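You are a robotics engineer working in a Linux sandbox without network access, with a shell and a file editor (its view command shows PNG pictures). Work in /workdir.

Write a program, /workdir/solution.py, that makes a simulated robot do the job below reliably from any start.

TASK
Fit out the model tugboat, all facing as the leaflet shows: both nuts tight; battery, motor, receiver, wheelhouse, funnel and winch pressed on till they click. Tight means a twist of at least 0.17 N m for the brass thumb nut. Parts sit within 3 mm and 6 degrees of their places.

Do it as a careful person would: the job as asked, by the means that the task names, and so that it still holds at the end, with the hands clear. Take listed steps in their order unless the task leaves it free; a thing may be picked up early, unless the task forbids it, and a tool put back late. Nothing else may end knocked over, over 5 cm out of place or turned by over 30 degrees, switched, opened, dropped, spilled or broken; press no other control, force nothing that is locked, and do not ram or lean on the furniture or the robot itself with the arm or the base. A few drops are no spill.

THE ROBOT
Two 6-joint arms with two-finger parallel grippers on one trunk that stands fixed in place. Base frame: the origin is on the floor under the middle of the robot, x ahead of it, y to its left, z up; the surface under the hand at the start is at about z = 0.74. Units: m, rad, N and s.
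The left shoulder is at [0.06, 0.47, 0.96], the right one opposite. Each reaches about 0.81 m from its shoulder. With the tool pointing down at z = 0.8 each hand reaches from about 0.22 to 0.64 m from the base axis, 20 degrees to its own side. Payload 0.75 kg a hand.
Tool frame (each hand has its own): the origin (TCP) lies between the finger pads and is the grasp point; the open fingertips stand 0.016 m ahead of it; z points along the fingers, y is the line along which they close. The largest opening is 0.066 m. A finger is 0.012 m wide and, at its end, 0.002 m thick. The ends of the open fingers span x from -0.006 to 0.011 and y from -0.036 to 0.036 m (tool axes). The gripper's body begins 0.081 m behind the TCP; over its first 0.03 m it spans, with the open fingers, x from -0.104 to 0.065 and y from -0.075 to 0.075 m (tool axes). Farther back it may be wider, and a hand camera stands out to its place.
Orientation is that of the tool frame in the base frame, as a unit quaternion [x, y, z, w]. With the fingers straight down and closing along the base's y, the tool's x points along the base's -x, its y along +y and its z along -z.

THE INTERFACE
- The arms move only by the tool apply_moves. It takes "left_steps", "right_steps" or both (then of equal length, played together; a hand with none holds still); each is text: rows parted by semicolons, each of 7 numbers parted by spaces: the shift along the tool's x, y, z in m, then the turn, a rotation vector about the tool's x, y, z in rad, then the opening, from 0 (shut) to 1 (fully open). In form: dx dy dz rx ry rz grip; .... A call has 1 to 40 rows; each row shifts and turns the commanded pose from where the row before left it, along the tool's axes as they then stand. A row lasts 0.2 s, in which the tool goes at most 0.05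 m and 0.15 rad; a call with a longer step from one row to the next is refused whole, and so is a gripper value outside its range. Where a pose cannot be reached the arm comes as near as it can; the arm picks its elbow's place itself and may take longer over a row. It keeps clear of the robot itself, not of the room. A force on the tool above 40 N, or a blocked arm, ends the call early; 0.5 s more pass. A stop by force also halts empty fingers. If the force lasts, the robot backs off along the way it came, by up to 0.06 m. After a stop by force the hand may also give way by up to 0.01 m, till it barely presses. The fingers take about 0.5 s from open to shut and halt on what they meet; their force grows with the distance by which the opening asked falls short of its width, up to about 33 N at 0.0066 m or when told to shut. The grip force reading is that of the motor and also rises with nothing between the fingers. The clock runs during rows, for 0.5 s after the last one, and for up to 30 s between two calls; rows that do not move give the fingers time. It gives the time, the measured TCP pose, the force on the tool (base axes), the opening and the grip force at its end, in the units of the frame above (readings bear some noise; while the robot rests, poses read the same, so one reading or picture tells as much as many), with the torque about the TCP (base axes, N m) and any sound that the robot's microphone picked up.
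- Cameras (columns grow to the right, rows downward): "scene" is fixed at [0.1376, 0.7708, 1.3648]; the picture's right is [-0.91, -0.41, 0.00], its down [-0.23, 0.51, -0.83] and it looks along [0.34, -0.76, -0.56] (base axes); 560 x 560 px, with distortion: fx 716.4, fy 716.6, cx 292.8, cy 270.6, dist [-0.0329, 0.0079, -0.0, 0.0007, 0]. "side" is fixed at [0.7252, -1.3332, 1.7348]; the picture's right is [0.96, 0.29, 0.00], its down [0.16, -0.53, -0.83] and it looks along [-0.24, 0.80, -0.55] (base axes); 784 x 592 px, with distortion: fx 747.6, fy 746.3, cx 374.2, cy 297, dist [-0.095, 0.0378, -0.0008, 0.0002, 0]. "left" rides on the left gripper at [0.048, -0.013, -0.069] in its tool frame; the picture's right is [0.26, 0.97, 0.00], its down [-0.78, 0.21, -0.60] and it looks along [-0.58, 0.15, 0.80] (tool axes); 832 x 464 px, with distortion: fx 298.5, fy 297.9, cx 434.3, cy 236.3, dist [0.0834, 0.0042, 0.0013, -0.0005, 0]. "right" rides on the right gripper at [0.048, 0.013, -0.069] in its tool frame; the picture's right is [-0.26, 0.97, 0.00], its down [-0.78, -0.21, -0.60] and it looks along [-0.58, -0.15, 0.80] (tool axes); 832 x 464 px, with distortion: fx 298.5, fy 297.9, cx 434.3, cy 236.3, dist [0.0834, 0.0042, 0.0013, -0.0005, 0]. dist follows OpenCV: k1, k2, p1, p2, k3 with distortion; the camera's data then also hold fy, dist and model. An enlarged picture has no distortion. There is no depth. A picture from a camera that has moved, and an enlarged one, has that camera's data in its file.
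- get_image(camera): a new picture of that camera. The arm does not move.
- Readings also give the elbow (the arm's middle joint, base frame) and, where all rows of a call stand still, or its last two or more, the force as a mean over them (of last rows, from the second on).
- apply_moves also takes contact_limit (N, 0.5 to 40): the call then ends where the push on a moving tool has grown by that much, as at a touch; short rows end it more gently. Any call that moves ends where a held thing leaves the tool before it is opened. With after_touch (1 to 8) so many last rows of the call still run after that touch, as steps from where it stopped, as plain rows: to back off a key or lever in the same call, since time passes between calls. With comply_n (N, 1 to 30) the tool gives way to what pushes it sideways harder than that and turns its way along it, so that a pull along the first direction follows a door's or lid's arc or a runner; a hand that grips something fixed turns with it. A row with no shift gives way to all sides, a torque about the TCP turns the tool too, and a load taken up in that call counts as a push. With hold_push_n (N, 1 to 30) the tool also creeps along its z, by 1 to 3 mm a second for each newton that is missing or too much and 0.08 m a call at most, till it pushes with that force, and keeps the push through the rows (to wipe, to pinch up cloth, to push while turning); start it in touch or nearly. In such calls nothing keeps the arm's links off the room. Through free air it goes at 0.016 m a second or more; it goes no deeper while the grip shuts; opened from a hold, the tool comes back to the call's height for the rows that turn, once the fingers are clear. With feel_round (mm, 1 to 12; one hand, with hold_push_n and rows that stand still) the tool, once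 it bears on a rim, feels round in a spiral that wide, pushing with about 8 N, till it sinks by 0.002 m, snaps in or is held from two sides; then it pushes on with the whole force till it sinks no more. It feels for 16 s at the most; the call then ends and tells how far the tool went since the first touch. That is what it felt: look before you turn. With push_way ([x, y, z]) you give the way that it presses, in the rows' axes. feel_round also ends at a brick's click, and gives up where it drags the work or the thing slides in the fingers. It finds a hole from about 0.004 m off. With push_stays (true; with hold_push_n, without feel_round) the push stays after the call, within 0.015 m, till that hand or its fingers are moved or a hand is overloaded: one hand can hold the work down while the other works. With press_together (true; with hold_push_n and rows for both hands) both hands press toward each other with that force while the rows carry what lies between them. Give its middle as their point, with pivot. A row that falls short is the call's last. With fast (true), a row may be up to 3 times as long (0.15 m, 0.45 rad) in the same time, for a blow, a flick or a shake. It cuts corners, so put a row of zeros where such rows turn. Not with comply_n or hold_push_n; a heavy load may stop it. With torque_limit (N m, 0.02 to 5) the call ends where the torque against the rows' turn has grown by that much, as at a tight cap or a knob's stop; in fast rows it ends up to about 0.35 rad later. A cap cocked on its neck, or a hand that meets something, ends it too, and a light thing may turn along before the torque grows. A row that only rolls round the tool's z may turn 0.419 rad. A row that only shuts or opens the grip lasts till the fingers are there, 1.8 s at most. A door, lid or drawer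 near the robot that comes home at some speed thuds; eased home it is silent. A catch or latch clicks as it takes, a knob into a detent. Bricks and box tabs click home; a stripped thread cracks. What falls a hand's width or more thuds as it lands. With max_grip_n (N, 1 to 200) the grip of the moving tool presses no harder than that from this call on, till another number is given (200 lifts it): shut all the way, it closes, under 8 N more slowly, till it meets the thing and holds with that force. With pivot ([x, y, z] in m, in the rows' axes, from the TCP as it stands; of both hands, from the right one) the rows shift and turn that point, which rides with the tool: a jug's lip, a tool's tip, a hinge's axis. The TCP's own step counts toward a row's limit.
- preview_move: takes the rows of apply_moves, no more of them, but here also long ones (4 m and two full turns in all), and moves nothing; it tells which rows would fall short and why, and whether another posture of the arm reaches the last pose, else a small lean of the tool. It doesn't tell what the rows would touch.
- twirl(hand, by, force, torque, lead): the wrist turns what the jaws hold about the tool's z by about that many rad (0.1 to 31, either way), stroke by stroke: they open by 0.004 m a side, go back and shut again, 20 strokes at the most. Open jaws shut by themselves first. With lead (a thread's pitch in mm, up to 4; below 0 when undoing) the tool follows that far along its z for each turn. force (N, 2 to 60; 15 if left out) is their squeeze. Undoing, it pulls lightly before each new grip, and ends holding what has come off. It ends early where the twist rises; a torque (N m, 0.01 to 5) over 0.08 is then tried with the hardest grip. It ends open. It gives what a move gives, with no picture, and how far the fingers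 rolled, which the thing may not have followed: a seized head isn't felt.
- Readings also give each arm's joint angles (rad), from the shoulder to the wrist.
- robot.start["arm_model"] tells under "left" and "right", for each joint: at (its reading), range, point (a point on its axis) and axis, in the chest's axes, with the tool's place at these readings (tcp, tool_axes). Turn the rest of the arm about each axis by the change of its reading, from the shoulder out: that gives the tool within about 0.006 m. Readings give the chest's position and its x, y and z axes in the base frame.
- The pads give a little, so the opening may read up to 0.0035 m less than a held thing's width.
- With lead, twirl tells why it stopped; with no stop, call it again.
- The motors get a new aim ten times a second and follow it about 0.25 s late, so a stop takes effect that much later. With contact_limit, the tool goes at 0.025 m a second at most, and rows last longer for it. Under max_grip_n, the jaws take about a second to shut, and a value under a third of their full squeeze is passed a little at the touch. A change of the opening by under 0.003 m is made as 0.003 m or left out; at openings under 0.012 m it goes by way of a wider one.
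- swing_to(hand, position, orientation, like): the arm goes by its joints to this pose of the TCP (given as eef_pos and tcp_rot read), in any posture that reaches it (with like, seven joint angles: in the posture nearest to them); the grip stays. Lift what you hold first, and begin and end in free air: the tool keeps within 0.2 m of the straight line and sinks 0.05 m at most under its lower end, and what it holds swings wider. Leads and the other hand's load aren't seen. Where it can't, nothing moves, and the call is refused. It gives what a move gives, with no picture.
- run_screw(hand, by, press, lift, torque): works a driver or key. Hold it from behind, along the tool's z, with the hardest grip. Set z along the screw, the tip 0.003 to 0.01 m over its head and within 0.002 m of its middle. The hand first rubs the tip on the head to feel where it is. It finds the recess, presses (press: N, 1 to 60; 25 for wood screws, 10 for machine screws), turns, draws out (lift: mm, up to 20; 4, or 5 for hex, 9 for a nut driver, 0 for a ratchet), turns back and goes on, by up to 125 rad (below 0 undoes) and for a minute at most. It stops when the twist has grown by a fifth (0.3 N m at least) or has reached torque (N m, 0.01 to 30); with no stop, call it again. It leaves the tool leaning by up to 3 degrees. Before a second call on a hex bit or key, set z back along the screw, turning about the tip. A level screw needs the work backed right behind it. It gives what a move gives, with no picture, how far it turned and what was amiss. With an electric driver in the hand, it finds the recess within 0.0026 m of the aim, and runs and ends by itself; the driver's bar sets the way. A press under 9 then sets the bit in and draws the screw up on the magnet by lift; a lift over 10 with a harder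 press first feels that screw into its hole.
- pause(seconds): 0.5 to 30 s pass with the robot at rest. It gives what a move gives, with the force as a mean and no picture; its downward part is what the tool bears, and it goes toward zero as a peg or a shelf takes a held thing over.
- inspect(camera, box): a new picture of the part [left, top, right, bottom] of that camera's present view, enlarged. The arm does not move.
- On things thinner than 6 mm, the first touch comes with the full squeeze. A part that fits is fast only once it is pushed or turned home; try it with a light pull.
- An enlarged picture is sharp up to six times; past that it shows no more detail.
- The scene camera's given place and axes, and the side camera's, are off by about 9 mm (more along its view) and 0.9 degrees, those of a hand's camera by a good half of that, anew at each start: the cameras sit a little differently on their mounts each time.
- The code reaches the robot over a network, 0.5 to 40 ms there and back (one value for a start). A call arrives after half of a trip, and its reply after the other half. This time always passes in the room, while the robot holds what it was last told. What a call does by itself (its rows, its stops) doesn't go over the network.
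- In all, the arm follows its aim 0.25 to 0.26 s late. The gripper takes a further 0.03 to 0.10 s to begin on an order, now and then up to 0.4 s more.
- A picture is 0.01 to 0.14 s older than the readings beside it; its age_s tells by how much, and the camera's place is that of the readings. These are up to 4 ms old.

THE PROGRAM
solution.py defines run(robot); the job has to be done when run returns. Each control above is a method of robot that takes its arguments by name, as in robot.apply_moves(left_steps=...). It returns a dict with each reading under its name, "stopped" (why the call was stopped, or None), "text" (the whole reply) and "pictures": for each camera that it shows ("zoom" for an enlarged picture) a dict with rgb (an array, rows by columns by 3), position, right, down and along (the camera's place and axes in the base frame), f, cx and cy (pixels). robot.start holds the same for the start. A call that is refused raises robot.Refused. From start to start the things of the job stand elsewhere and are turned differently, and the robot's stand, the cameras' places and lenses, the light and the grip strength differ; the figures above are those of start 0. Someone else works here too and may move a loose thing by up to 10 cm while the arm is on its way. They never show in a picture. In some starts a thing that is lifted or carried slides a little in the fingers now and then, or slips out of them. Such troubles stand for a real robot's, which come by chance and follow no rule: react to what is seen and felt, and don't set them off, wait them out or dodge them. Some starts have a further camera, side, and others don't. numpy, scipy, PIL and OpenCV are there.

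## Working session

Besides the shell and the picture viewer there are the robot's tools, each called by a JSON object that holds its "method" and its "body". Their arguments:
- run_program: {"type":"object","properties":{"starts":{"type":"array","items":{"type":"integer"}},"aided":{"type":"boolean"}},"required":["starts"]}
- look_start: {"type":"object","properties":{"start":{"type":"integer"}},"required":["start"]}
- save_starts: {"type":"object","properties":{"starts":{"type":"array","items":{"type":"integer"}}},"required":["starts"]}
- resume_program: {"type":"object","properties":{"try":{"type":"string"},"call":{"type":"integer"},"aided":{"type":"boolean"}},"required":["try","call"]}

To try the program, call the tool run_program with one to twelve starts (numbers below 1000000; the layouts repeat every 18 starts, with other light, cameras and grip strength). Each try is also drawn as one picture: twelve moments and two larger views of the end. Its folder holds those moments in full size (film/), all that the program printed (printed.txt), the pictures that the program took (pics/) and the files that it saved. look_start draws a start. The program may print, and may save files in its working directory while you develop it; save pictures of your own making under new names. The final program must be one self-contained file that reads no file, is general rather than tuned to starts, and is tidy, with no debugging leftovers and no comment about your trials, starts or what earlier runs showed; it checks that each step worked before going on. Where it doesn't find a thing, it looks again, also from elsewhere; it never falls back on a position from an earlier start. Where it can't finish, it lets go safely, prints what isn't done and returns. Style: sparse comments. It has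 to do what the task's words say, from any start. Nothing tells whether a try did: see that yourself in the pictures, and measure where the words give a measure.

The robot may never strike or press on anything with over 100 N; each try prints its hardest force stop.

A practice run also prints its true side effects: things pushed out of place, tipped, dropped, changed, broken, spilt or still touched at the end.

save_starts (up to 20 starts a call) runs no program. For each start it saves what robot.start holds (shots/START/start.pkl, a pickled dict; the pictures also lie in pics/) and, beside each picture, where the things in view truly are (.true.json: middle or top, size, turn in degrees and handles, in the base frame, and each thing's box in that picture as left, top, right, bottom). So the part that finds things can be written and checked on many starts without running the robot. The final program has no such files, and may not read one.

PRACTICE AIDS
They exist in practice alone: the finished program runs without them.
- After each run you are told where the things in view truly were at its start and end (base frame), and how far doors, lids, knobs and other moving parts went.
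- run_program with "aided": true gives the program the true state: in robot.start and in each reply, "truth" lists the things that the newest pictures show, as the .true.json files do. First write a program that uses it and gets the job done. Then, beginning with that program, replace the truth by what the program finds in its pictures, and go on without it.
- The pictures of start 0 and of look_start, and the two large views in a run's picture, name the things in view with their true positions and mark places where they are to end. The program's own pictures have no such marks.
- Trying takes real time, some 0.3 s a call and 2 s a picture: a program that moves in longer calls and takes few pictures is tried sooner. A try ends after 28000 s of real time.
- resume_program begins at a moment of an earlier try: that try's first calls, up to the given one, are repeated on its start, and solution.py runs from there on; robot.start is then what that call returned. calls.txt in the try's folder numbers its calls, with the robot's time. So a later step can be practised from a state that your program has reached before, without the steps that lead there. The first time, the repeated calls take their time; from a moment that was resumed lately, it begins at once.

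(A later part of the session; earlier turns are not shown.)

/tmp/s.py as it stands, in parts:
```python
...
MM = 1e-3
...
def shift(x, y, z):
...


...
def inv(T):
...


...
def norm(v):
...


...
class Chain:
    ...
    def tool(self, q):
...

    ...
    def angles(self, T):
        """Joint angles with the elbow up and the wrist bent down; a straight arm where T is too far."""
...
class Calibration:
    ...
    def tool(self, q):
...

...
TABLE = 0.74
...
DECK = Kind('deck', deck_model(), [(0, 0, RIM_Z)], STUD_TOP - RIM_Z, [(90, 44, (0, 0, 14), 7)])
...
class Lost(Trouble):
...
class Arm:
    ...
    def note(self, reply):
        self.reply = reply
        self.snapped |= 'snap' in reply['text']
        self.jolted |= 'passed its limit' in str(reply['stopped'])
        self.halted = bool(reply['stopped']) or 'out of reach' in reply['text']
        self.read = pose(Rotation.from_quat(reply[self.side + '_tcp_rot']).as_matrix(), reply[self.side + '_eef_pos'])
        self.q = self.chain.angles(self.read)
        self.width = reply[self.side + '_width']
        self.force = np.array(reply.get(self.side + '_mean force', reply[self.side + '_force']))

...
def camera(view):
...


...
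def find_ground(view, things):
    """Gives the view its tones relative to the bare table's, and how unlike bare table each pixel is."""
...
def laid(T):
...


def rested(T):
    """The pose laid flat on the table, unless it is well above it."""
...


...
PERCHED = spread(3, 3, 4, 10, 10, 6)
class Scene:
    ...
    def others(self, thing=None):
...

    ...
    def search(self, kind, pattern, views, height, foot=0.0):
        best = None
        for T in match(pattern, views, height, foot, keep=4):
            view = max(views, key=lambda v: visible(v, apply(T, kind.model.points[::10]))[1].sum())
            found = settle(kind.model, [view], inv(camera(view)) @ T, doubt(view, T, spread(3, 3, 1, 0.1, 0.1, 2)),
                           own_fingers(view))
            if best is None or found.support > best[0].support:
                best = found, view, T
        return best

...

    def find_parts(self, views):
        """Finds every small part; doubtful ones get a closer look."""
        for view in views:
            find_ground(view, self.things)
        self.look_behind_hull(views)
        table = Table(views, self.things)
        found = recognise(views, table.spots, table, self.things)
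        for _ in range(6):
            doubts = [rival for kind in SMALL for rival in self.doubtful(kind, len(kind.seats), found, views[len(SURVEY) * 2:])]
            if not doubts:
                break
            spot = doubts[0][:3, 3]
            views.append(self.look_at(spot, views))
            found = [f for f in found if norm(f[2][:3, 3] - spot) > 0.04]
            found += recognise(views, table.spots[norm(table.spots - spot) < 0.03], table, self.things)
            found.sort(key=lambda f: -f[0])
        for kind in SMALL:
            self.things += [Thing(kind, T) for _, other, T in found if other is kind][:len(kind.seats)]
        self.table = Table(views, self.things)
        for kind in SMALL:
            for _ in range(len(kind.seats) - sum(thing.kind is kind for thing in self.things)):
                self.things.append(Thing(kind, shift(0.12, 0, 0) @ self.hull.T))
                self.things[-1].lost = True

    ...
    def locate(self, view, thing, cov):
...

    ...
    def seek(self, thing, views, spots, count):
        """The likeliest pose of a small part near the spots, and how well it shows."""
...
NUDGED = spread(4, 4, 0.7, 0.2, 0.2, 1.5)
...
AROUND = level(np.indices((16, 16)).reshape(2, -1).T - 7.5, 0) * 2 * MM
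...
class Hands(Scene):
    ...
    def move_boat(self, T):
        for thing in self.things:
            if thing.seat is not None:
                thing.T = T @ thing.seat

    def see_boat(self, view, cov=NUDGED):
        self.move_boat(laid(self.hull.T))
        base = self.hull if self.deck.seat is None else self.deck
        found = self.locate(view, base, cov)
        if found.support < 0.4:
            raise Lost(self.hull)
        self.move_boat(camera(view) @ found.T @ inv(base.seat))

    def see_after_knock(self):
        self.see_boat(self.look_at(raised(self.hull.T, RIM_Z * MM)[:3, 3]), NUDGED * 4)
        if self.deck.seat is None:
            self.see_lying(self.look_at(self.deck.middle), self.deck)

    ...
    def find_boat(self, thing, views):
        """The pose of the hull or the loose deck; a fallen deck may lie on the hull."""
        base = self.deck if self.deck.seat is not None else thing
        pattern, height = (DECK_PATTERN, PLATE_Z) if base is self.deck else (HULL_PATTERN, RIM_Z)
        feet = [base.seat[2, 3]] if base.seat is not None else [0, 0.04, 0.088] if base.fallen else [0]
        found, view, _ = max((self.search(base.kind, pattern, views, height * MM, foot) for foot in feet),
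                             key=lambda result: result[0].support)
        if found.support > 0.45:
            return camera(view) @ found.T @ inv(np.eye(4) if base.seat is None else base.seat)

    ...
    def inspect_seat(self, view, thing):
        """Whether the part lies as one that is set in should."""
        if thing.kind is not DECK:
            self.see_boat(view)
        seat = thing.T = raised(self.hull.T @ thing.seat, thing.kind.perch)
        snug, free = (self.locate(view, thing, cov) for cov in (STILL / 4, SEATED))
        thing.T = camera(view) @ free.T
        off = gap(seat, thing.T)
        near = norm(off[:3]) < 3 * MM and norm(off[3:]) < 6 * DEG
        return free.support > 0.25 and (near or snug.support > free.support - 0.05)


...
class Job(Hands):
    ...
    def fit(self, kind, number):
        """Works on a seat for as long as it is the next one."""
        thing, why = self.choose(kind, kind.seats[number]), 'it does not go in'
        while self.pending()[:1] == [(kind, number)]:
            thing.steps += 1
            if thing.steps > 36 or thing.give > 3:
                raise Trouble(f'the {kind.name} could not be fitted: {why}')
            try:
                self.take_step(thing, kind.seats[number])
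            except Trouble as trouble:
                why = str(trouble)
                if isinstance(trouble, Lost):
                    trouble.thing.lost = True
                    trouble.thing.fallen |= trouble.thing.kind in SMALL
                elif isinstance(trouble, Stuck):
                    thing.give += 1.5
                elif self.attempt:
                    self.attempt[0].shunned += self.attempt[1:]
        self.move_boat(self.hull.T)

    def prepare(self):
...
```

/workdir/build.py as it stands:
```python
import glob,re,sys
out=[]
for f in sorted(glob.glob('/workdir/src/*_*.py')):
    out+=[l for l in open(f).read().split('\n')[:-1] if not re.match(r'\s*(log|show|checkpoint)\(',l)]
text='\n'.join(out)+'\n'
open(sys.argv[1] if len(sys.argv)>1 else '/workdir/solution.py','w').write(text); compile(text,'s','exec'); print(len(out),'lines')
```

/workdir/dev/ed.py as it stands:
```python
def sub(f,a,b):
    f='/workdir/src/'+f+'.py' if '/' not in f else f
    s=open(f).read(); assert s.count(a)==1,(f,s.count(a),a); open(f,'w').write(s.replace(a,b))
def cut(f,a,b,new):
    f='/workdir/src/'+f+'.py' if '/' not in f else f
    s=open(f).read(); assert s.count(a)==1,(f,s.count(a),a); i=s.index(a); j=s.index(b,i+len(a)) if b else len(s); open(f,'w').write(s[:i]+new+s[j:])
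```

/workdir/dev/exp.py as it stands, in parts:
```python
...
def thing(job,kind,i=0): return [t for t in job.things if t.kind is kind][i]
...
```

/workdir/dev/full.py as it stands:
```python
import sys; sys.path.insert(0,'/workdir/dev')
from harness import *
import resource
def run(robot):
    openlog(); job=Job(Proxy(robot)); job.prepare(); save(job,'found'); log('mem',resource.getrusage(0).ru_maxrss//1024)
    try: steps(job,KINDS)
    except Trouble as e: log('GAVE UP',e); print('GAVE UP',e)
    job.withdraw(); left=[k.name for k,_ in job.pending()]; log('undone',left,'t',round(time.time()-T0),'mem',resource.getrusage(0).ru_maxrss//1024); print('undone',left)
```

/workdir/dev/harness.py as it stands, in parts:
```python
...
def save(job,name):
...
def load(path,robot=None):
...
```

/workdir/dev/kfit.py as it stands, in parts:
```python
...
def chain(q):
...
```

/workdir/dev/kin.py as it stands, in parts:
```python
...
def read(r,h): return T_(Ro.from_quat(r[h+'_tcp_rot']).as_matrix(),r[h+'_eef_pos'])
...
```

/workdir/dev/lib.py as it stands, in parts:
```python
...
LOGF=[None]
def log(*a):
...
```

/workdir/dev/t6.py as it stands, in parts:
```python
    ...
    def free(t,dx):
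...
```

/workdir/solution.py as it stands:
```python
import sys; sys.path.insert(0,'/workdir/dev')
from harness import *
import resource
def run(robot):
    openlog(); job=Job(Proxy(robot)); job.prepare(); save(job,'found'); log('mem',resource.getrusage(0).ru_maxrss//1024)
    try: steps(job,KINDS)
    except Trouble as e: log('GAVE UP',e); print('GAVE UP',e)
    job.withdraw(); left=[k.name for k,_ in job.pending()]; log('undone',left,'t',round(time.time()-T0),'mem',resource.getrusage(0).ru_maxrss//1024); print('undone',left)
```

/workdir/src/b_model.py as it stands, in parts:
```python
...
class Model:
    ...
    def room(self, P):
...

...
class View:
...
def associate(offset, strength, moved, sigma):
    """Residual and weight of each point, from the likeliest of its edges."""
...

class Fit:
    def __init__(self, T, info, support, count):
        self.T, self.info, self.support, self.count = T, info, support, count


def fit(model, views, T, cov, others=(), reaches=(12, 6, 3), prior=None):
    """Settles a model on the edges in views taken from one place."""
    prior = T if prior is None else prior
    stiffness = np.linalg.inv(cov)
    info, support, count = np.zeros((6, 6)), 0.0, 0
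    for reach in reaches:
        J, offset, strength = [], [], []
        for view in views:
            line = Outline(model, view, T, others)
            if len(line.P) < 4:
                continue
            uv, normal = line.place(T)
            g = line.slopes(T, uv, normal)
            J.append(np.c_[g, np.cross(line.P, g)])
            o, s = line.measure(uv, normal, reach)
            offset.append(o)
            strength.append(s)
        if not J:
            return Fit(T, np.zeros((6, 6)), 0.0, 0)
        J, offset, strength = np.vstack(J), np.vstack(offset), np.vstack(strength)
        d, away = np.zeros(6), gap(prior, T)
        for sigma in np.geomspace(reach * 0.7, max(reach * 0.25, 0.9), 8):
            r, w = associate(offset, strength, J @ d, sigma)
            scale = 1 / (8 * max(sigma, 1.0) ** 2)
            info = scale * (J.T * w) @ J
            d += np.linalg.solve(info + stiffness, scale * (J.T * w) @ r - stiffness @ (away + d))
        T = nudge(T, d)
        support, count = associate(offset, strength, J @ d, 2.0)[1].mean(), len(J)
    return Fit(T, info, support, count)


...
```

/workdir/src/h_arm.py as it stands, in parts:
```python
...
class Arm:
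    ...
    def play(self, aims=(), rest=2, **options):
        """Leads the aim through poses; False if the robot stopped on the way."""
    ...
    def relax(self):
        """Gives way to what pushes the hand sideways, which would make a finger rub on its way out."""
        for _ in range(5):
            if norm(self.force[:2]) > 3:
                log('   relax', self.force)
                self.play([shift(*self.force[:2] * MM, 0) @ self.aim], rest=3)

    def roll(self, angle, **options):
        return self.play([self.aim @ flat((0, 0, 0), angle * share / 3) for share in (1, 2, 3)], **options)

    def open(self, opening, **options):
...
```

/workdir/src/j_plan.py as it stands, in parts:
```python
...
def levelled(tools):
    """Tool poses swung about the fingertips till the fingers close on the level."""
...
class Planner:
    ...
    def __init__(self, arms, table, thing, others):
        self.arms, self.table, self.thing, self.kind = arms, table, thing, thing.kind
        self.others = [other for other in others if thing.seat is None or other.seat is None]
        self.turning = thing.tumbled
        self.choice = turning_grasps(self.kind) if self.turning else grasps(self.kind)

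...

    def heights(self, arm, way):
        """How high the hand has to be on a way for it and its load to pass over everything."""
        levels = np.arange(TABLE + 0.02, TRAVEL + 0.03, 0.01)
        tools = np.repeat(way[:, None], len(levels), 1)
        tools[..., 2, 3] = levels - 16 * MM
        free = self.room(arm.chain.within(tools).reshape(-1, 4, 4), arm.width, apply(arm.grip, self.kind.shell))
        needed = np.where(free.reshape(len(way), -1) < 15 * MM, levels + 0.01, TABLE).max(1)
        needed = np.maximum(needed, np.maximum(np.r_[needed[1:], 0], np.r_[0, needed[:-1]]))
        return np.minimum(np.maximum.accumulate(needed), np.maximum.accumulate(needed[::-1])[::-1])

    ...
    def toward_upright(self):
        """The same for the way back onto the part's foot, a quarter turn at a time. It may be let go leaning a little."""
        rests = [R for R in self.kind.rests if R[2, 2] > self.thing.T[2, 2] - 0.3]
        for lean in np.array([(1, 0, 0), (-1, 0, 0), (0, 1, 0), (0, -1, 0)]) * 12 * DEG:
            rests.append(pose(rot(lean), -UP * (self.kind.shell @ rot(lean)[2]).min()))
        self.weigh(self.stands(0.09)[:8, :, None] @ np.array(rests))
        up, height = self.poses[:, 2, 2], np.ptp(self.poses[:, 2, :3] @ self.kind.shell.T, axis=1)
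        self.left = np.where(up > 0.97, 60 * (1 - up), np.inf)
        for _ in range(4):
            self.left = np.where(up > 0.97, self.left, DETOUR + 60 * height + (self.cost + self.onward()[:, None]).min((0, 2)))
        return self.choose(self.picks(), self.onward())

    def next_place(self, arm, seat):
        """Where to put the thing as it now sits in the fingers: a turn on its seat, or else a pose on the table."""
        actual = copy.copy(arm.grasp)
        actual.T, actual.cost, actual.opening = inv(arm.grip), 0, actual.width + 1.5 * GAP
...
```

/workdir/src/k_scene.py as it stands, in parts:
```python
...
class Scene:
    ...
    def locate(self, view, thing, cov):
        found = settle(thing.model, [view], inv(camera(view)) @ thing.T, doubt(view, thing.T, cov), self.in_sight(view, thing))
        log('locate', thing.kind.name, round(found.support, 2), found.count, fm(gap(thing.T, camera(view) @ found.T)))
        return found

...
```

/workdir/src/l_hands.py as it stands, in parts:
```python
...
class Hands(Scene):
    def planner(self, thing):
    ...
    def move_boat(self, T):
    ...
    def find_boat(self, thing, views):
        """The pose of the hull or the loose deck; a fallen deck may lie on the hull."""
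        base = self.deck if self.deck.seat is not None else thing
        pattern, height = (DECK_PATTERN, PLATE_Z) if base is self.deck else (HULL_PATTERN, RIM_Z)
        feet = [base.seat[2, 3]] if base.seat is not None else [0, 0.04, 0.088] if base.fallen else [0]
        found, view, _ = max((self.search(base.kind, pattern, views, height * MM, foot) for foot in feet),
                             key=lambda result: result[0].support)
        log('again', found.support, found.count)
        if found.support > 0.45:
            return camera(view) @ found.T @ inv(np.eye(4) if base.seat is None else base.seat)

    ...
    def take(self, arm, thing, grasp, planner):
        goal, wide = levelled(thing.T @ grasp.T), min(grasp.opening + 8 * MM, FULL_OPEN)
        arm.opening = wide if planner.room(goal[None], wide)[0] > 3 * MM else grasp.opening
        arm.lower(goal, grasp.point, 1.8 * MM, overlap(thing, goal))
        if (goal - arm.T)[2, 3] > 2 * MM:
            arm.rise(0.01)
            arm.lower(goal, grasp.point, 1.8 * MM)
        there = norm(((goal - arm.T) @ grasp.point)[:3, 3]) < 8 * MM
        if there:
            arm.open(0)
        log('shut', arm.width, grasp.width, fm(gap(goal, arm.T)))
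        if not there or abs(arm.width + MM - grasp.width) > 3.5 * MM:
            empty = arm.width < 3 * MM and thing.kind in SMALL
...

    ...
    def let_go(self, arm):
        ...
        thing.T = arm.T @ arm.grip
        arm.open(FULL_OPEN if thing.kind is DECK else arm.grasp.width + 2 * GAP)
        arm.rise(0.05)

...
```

```bash
cd /workdir; cp -r src bak_src_043; cat > dev/e1.py <<'EOF'
from ed import *
cut('h_arm','''        for _ in range(5):
            if norm(self.force[:2]) > 3:''','''    def roll(''','''        for _ in range(4):
            force, out = self.force[:2], self.read[:2, 3] - self.chain.shoulder[:2]
            if norm(force) > 3.5:
                log('   relax', self.force)
                self.play([shift(*(1.3 * force - out * (force @ out) / (out @ out)) * MM, 0) @ self.aim], rest=3)

''')
sub('j_plan','''        self.others = [other for other in others if thing.seat is None or other.seat is None]
''','''        with_boat = thing.seat is not None and thing.kind not in SMALL
        self.others = [other for other in others if other.seat is None or not with_boat]
''')
sub('j_plan','''    def heights(self, arm, way):''','''    def widest(self, tool, opening):
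        """The opening, or a wider one where there is room for it."""
        wider = (min(opening + extra * MM, FULL_OPEN) for extra in (14, 7))
        return next((wide for wide in wider if self.room(tool[None], wide)[0] > 3 * MM), opening)

    def heights(self, arm, way):''')
sub('l_hands','''        goal, wide = levelled(thing.T @ grasp.T), min(grasp.opening + 8 * MM, FULL_OPEN)
        arm.opening = wide if planner.room(goal[None], wide)[0] > 3 * MM else grasp.opening
''','''        goal = levelled(thing.T @ grasp.T)
        arm.opening = planner.widest(goal, grasp.opening)
''')
sub('l_hands','''        arm.open(FULL_OPEN if thing.kind is DECK else arm.grasp.width + 2 * GAP)
''','''        arm.open(FULL_OPEN if thing.kind is DECK else self.planner(thing).widest(arm.T, arm.grasp.width + 2 * GAP))
''')
sub('b_model','''class Fit:
    def __init__(self, T, info, support, count):
        self.T, self.info, self.support, self.count = T, info, support, count
''','''class Fit:
    """Support is the share of the model's edges that the picture bears out; lengthwise counts those across its x."""

    def __init__(self, T, info, support=0.0, count=0, lengthwise=0.0):
        self.T, self.info, self.support, self.count, self.lengthwise = T, info, support, count, lengthwise
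''')
sub('b_model','''    info, support, count = np.zeros((6, 6)), 0.0, 0
''','')
sub('b_model','''            return Fit(T, np.zeros((6, 6)), 0.0, 0)
''','''            return Fit(T, np.zeros((6, 6)))
''')
sub('b_model','''        support, count = associate(offset, strength, J @ d, 2.0)[1].mean(), len(J)
    return Fit(T, info, support, count)
''','''    borne, across = associate(offset, strength, J @ d, 2.0)[1], (J[:, 0] / norm(J[:, :2])) ** 4 + 1e-6
    return Fit(T, info, borne.mean(), len(J), np.average(borne, weights=across))
''')
sub('i_find','Fit(T, np.zeros((6, 6)), 0.0, 0)','Fit(T, np.zeros((6, 6)))')
sub('k_scene',"round(found.support, 2), found.count, fm","round(found.support, 2), round(found.lengthwise, 2), found.count, fm")
EOF
cd dev; python3 e1.py; cd ..; ls runs/043_start34 | head -70 | tr '\n' ' '; ls runs/043_start34/pics | head -50 | tr '\n' ' '; cat runs/043_start34/pics/$(ls runs/043_start34/pics | grep json | tail -1) | head -c 900; grep -n "SMALL *=" src/*; df -h /workdir | tail -1
```

```text
calls.txt done_1043.pkl done_1074.pkl done_141.pkl done_167.pkl done_212.pkl done_259.pkl done_290.pkl done_315.pkl done_346.pkl done_472.pkl done_572.pkl done_621.pkl film film.png found.pkl log.txt o053_lying.jpg o061_held.jpg o075_lying.jpg o093_lying.jpg o1015_close.jpg o1018_lying.jpg o1027_held.jpg o1029_hover.jpg o1048_lying.jpg o1055_held.jpg o1057_hover.jpg o108_held.jpg o120_lying.jpg o128_held.jpg o130_hover.jpg o132_hover.jpg o141_seated.jpg o146_lying.jpg o153_held.jpg o155_hover.jpg o157_hover.jpg o167_seated.jpg o182_close.jpg o184_lying.jpg o192_held.jpg o194_hover.jpg o196_hover.jpg o217_lying.jpg o225_held.jpg o227_hover.jpg o229_hover.jpg o246_seated.jpg o264_lying.jpg o272_held.jpg o274_hover.jpg o276_hover.jpg o290_seated.jpg o295_lying.jpg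 o302_held.jpg o304_hover.jpg o306_hover.jpg o322_lying.jpg o329_held.jpg o331_hover.jpg o346_seated.jpg o351_lying.jpg o358_held.jpg o371_lying.jpg o378_held.jpg o380_hover.jpg o390_seated.jpg o477_lying.jpg o484_held.jpg 000_left.json 000_left.png 000_right.json 000_right.png 000_scene.json 000_scene.png 000_side.json 000_side.png 006_left.json 006_left.png 008_left.json 008_left.png 011_left.json 011_left.png 013_left.json 013_left.png 016_left.json 016_left.png 018_left.json 018_left.png 021_left.json 021_left.png 023_left.json 023_left.png 026_left.json 026_left.png 028_left.json 028_left.png 032_right.json 032_right.png 035_right.json 035_right.png 037_right.json 037_right.png 040_right.json 040_right.png 043_right.json 043_right.png 045_right.json 045_right.png 048_right.json 048_right.png 050_right.json 050_right.png 053_right.json 053_right.png 055_right.json 055_right.png 059_left.json 059_left.png {"position": [0.4133, 0.0232, 0.9742], "right": [0.8576, -0.5109, -0.059], "down": [-0.4251, -0.7688, 0.4778], "along": [-0.2894, -0.3848, -0.8765], "f": 298.5, "cx": 434.3, "cy": 236.3, "fy": 297.9, "dist": [0.0834, 0.0042, 0.0013, -0.0005, 0], "model": "radial", "age_s": 0.086}src/g_parts.py:104:SMALL = [kind for kind in KINDS if kind is not DECK]
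/dev/vda        252G  8.3G   73G  11% /
```

```bash
cd /workdir; sed -n '52,60p' runs/043_start34/calls.txt | cut -c1-150; grep -c . runs/043_start34/calls.txt; grep -cE "get_image|inspect" runs/043_start34/calls.txt; ls runs/043_start34/pics/*.png | wc -l; ls runs/043_start34/pics/*.png | sort -V | tail -3
```

```text
52 159.8 s apply_moves
53 159.8 s get_image
54 161.9 s apply_moves
55 163.2 s apply_moves
56 164.3 s apply_moves
57 165.4 s apply_moves
58 166.5 s apply_moves
59 167.8 s apply_moves
60 169.6 s apply_moves
1078
153
157
runs/043_start34/pics/1110_right.png
runs/043_start34/pics/1117_right.png
runs/043_start34/pics/1119_right.png
```

```bash
cd /workdir; cat > dev/t20.py <<'EOF'
from harness import *
from PIL import Image
def views_of(run):
    calls=[l.split() for l in open(f'{run}/calls.txt')]
    ns=[int(c[0]) for c in calls if c[-1] in('get_image','inspect')]
    fs=sorted((f for f in glob.glob(f'{run}/pics/*.png') if not os.path.basename(f).startswith('000')),key=lambda f:int(os.path.basename(f).split('_')[0]))
    return dict(zip(ns,fs))
def mkview(job,f,width=.04):
    d=json.load(open(f[:-3]+'json')); d['rgb']=np.array(Image.open(f).convert('RGB')); v=View(d)
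    arm=job.arms['right' in f]; v.arm=arm; v.width=width; v.q=arm.chain.angles(v.given@inv(arm.calibration.nominal)); return v
if __name__=='__main__':
  lib.LOGF[0]=open('/dev/null','w'); rng=np.random.default_rng(0); R=[]
  for run in sorted(glob.glob('/workdir/runs/043_start*')):
    V=views_of(run)
    for f in sorted(glob.glob(run+'/done_*.pkl')):
        n=int(f.split('_')[-1][:-4]); job=load(f); k=max(c for c in V if c<=n)
        if 'zoom' in V[k]: continue
        v=mkview(job,V[k]); base=job.hull if job.deck.seat is None else job.deck
        T0=job.hull.T.copy(); g=job.locate(v,base,NUDGED); s=f'{run[-7:]} {n:4d} {base.kind.name} {g.support:.2f}/{g.lengthwise:.2f} |'; R.append((base is job.hull,0,g.support,g.lengthwise))
        for d in (-.07,-.04,.04,.07):
            job.move_boat(T0@shift(d,rng.normal()*.004,0)); h=job.locate(v,base,NUDGED); e=norm(gap(g.T,h.T)[:3])
            s+=f' {h.support:.2f}/{h.lengthwise:.2f}'+('*' if e<.003 else ' '); R.append((base is job.hull,1+(e<.003),h.support,h.lengthwise))
        print(s,flush=True)
  R=np.array(R); np.save('/tmp/R.npy',R)
EOF
cd dev; time python3 t20.py > /tmp/t20.txt; head -26 /tmp/t20.txt; python3 -c "
import numpy as np
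np.set_printoptions(precision=2)
R=np.load('/tmp/R.npy')
for h in (1,0):
  for k in (0,1):
    X=R[(R[:,0]==h)&(R[:,1]==k)]; p=[0,5,25,50,75,95,100]; print('hull' if h else 'deck',k,len(X),np.percentile(X[:,2],p),np.percentile(X[:,3],p))
"
```

```text
start20  140 hull 0.72/0.67 | 0.17/0.04  0.24/0.06  0.24/0.03  0.26/0.07 
start20  190 hull 0.66/0.62 | 0.24/0.10  0.26/0.05  0.35/0.06  0.45/0.12 
start20  214 hull 0.60/0.57 | 0.15/0.05  0.17/0.11  0.19/0.05  0.14/0.04 
start20  242 hull 0.52/0.56 | 0.32/0.05  0.48/0.08  0.28/0.16  0.23/0.20 
start20  325 hull 0.67/0.66 | 0.20/0.12  0.23/0.10  0.18/0.08  0.10/0.07 
start20  349 hull 0.49/0.34 | 0.27/0.07  0.31/0.06  0.13/0.20  0.07/0.12 
start20  375 deck 0.35/0.18 | 0.18/0.11  0.23/0.06  0.40/0.08  0.39/0.10 
start25  118 hull 0.61/0.64 | 0.13/0.10  0.20/0.15  0.23/0.07  0.21/0.09 
start25  187 hull 0.53/0.46 | 0.26/0.16  0.28/0.09  0.34/0.16  0.33/0.11 
start25  218 hull 0.59/0.62 | 0.16/0.05  0.19/0.06  0.16/0.11  0.15/0.06 
start25  253 hull 0.54/0.42 | 0.12/0.12  0.10/0.12  0.32/0.07  0.41/0.03 
start25  300 hull 0.57/0.44 | 0.16/0.07  0.19/0.08  0.19/0.09  0.15/0.14 
start25  331 hull 0.58/0.40 | 0.18/0.05  0.19/0.13  0.11/0.11  0.15/0.10 
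start25  377 deck 0.83/0.61 | 0.82/0.11  0.71/0.10  0.48/0.07  0.30/0.10 
start25  483 deck 0.81/0.66 | 0.23/0.15  0.42/0.12  0.16/0.11  0.12/0.10 
start25  614 deck 0.66/0.56 | 0.28/0.01  0.29/0.08  0.38/0.18  0.32/0.10 
start25  647 deck 0.77/0.67 | 0.11/0.06  0.30/0.10  0.36/0.10  0.28/0.12 
start25  676 deck 0.67/0.34 | 0.71/0.20  0.71/0.23  0.39/0.05  0.26/0.11 
start25  707 deck 0.79/0.88 | 0.13/0.05  0.30/0.20  0.54/0.01  0.57/0.20 
start26  146 hull 0.64/0.61 | 0.29/0.07  0.29/0.08  0.28/0.07  0.24/0.13 
start26  192 hull 0.63/0.55 | 0.26/0.13  0.29/0.05  0.42/0.09  0.43/0.18 
start26  277 hull 0.66/0.55 | 0.19/0.03  0.20/0.03  0.12/0.06  0.21/0.07 
start26  365 hull 0.53/0.27 | 0.10/0.06  0.18/0.14  0.50/0.09  0.56/0.06 
start26  416 hull 0.55/0.53 | 0.14/0.11  0.13/0.09  0.14/0.10  0.16/0.07 
start26  442 hull 0.51/0.31 | 0.11/0.07  0.13/0.12  0.17/0.12  0.17/0.13 
start26  474 deck 0.83/0.58 | 0.39/0.07  0.52/0.11  0.79/0.15  0.78/0.05 
hull 0 48 [0.44 0.48 0.53 0.6  0.63 0.69 0.72] [0.27 0.3  0.43 0.56 0.62 0.66 0.67]
hull 1 192 [0.07 0.11 0.15 0.2  0.28 0.45 0.56] [0.03 0.04 0.06 0.09 0.12 0.16 0.2 ]
deck 0 45 [0.11 0.51 0.68 0.77 0.83 0.88 0.9 ] [0.07 0.31 0.55 0.61 0.74 0.85 0.88]
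deck 1 180 [0.02 0.12 0.23 0.33 0.55 0.78 0.82] [0.01 0.01 0.05 0.09 0.12 0.2  0.45]
real	3m6.713s
user	3m5.162s
sys	0m0.419s
```

```bash
cd /workdir; awk '{split($4,a,"/"); m=0; for(i=6;i<=9;i++){split($i,b,"/"); if(b[2]+0>m)m=b[2]+0}; if(a[2]<0.4||m>0.2)print}' /tmp/t20.txt
```

```text
start20  349 hull 0.49/0.34 | 0.27/0.07  0.31/0.06  0.13/0.20  0.07/0.12 
start20  375 deck 0.35/0.18 | 0.18/0.11  0.23/0.06  0.40/0.08  0.39/0.10 
start25  676 deck 0.67/0.34 | 0.71/0.20  0.71/0.23  0.39/0.05  0.26/0.11 
start26  365 hull 0.53/0.27 | 0.10/0.06  0.18/0.14  0.50/0.09  0.56/0.06 
start26  442 hull 0.51/0.31 | 0.11/0.07  0.13/0.12  0.17/0.12  0.17/0.13 
start26  861 deck 0.69/0.34 | 0.71/0.14  0.73/0.19  0.40/0.02  0.24/0.03 
start26  916 deck 0.73/0.65 | 0.16/0.03  0.33/0.45  0.65/0.10  0.74/0.09 
start27  210 hull 0.50/0.39 | 0.12/0.07  0.24/0.14  0.40/0.09  0.45/0.07 
start27  266 hull 0.47/0.36 | 0.11/0.05  0.14/0.05  0.15/0.11  0.18/0.14 
start27  434 deck 0.56/0.53 | 0.24/0.14  0.27/0.09  0.22/0.08  0.24/0.23 
start27  616 deck 0.73/0.31 | 0.79/0.07  0.80/0.18  0.42/0.01  0.29/0.03 
start27  650 deck 0.86/0.68 | 0.53/0.07  0.71/0.08  0.64/0.31  0.43/0.08 
start29  394 hull 0.49/0.30 | 0.16/0.14  0.17/0.09  0.19/0.12  0.21/0.13 
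start29  780 deck 0.75/0.75 | 0.19/0.02  0.33/0.24  0.47/0.11  0.54/0.25 
start32  366 hull 0.52/0.28 | 0.10/0.06  0.27/0.12  0.51/0.08  0.54/0.04 
start32  421 hull 0.46/0.31 | 0.15/0.12  0.14/0.13  0.17/0.14  0.20/0.10 
start32  479 deck 0.11/0.07 | 0.12/0.08  0.16/0.05  0.12/0.07  0.16/0.09 
start34  315 hull 0.44/0.33 | 0.10/0.08  0.14/0.10  0.15/0.08  0.17/0.14 
start35  398 hull 0.53/0.35 | 0.12/0.11  0.14/0.11  0.18/0.12  0.18/0.12 
start35  796 deck 0.74/0.67 | 0.17/0.05  0.32/0.32  0.66/0.27  0.71/0.06 
```

```bash
cd /workdir; cat > dev/e1.py <<'EOF'
from ed import *
sub('h_arm',"""self.jolted |= 'passed its limit' in str(reply['stopped'])""","""self.jolted |= 'passed its limit' in str(reply['stopped']) or 'thud' in reply['text']""")
cut('l_hands','''    def see_boat(self''','''    def see_after_knock''','''    def see_large(self, view, thing, cov):
        """The pose of the hull or deck. Their sides still match after a move along them, so the ends have to match too."""
        found = self.locate(view, thing, cov)
        if found.support < 0.36 or found.lengthwise < 0.24 / (1 + len(thing.missed)):
            thing.missed += (thing.middle,)
            raise Lost(thing if thing.seat is None else self.hull)
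        return camera(view) @ found.T

    def see_boat(self, view, cov=NUDGED):
        self.move_boat(laid(self.hull.T))
        base = self.hull if self.deck.seat is None else self.deck
        self.move_boat(self.see_large(view, base, cov) @ inv(base.seat))

''')
cut('l_hands','''        if thing.seat is not None:
            return self.see_boat(view)''','''    def find_part''','''        if thing.seat is not None:
            self.see_boat(view)
        elif thing.kind is DECK:
            thing.T = rested(thing.T)
            thing.T = self.see_large(view, thing, NUDGED if thing.T[2, 3] < TABLE + MM else PERCHED)
        else:
            find_ground(view, self.others())
            score, T = self.seek(thing, [view], thing.middle + AROUND, 12 if thing.fallen else 3)
            if score < (0.5 if thing.fallen else 0.4):
                thing.missed += (thing.middle,)
                raise Lost(thing)
            thing.T = T

''')
sub('l_hands','''        return free.support > 0.25 and (near or snug.support > free.support - 0.05)''','''        shown = free.support > 0.25 and (thing.kind is not DECK or free.lengthwise > 0.2)
        return shown and (near or snug.support > free.support - 0.05)''')
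sub('m_job','''                    self.attempt[0].shunned += self.attempt[1:]
''','''                    self.attempt[0].shunned += self.attempt[1:]
        self.hull.missed = self.deck.missed = ()
''')
sub('l_hands',"""        log('again', found.support, found.count)
        if found.support > 0.45:""","""        log('again', found.support, found.lengthwise, found.count)
        if found.support > 0.45 and found.lengthwise > 0.24:""")
sub('l_hands',"""key=lambda result: result[0].support)""","""key=lambda result: result[0].support + result[0].lengthwise)""")
sub('k_scene',"""            if best is None or found.support > best[0].support:""","""            if best is None or found.support + found.lengthwise > best[0].support + best[0].lengthwise:""")
EOF
cd dev; python3 e1.py; timeout 500 python3 t8.py 2 2>&1 | tail -5; cd ..; python3 build.py /tmp/s.py; cp dev/full.py solution.py
```

```text
    job=load(f'v/found{k}.pkl'); job.__class__=Job; job.hull.seat=np.eye(4); out=[]; t0=time.time(); mock(job,out)
  File "/workdir/dev/harness.py", line 42, in load
    n,job=U(open(path,'rb')).load()
            ~~~~^^^^^^^^^^^
FileNotFoundError: [Errno 2] No such file or directory: 'v/found2.pkl'
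2385 lines
```

```bash
cd /workdir; timeout 550 python3 dev/t8.py 2 13 2>&1 | tail -5 | cut -c1-400
```

```text
2 44 decL0 > ROOM-88,12 hulL0 balL20 balR10 > balL5 batL5 motL0 serR0 > serL5 recL20 decL0 ROOM-56,47 decL0 thuR48(5) > thuL2 thuR10 wheL0 funL40 > funL0 winR5 > winL0
13 56 decL0 > ROOM-52,20 hulL0 balL15 balR0 > balL10 batL5 motL0 serR0 > serL5 recL20 > recL0 decL0 thuL35 > thuL0 thuR0 wheL0 funR10 > funL0 winR10 > winL0
```

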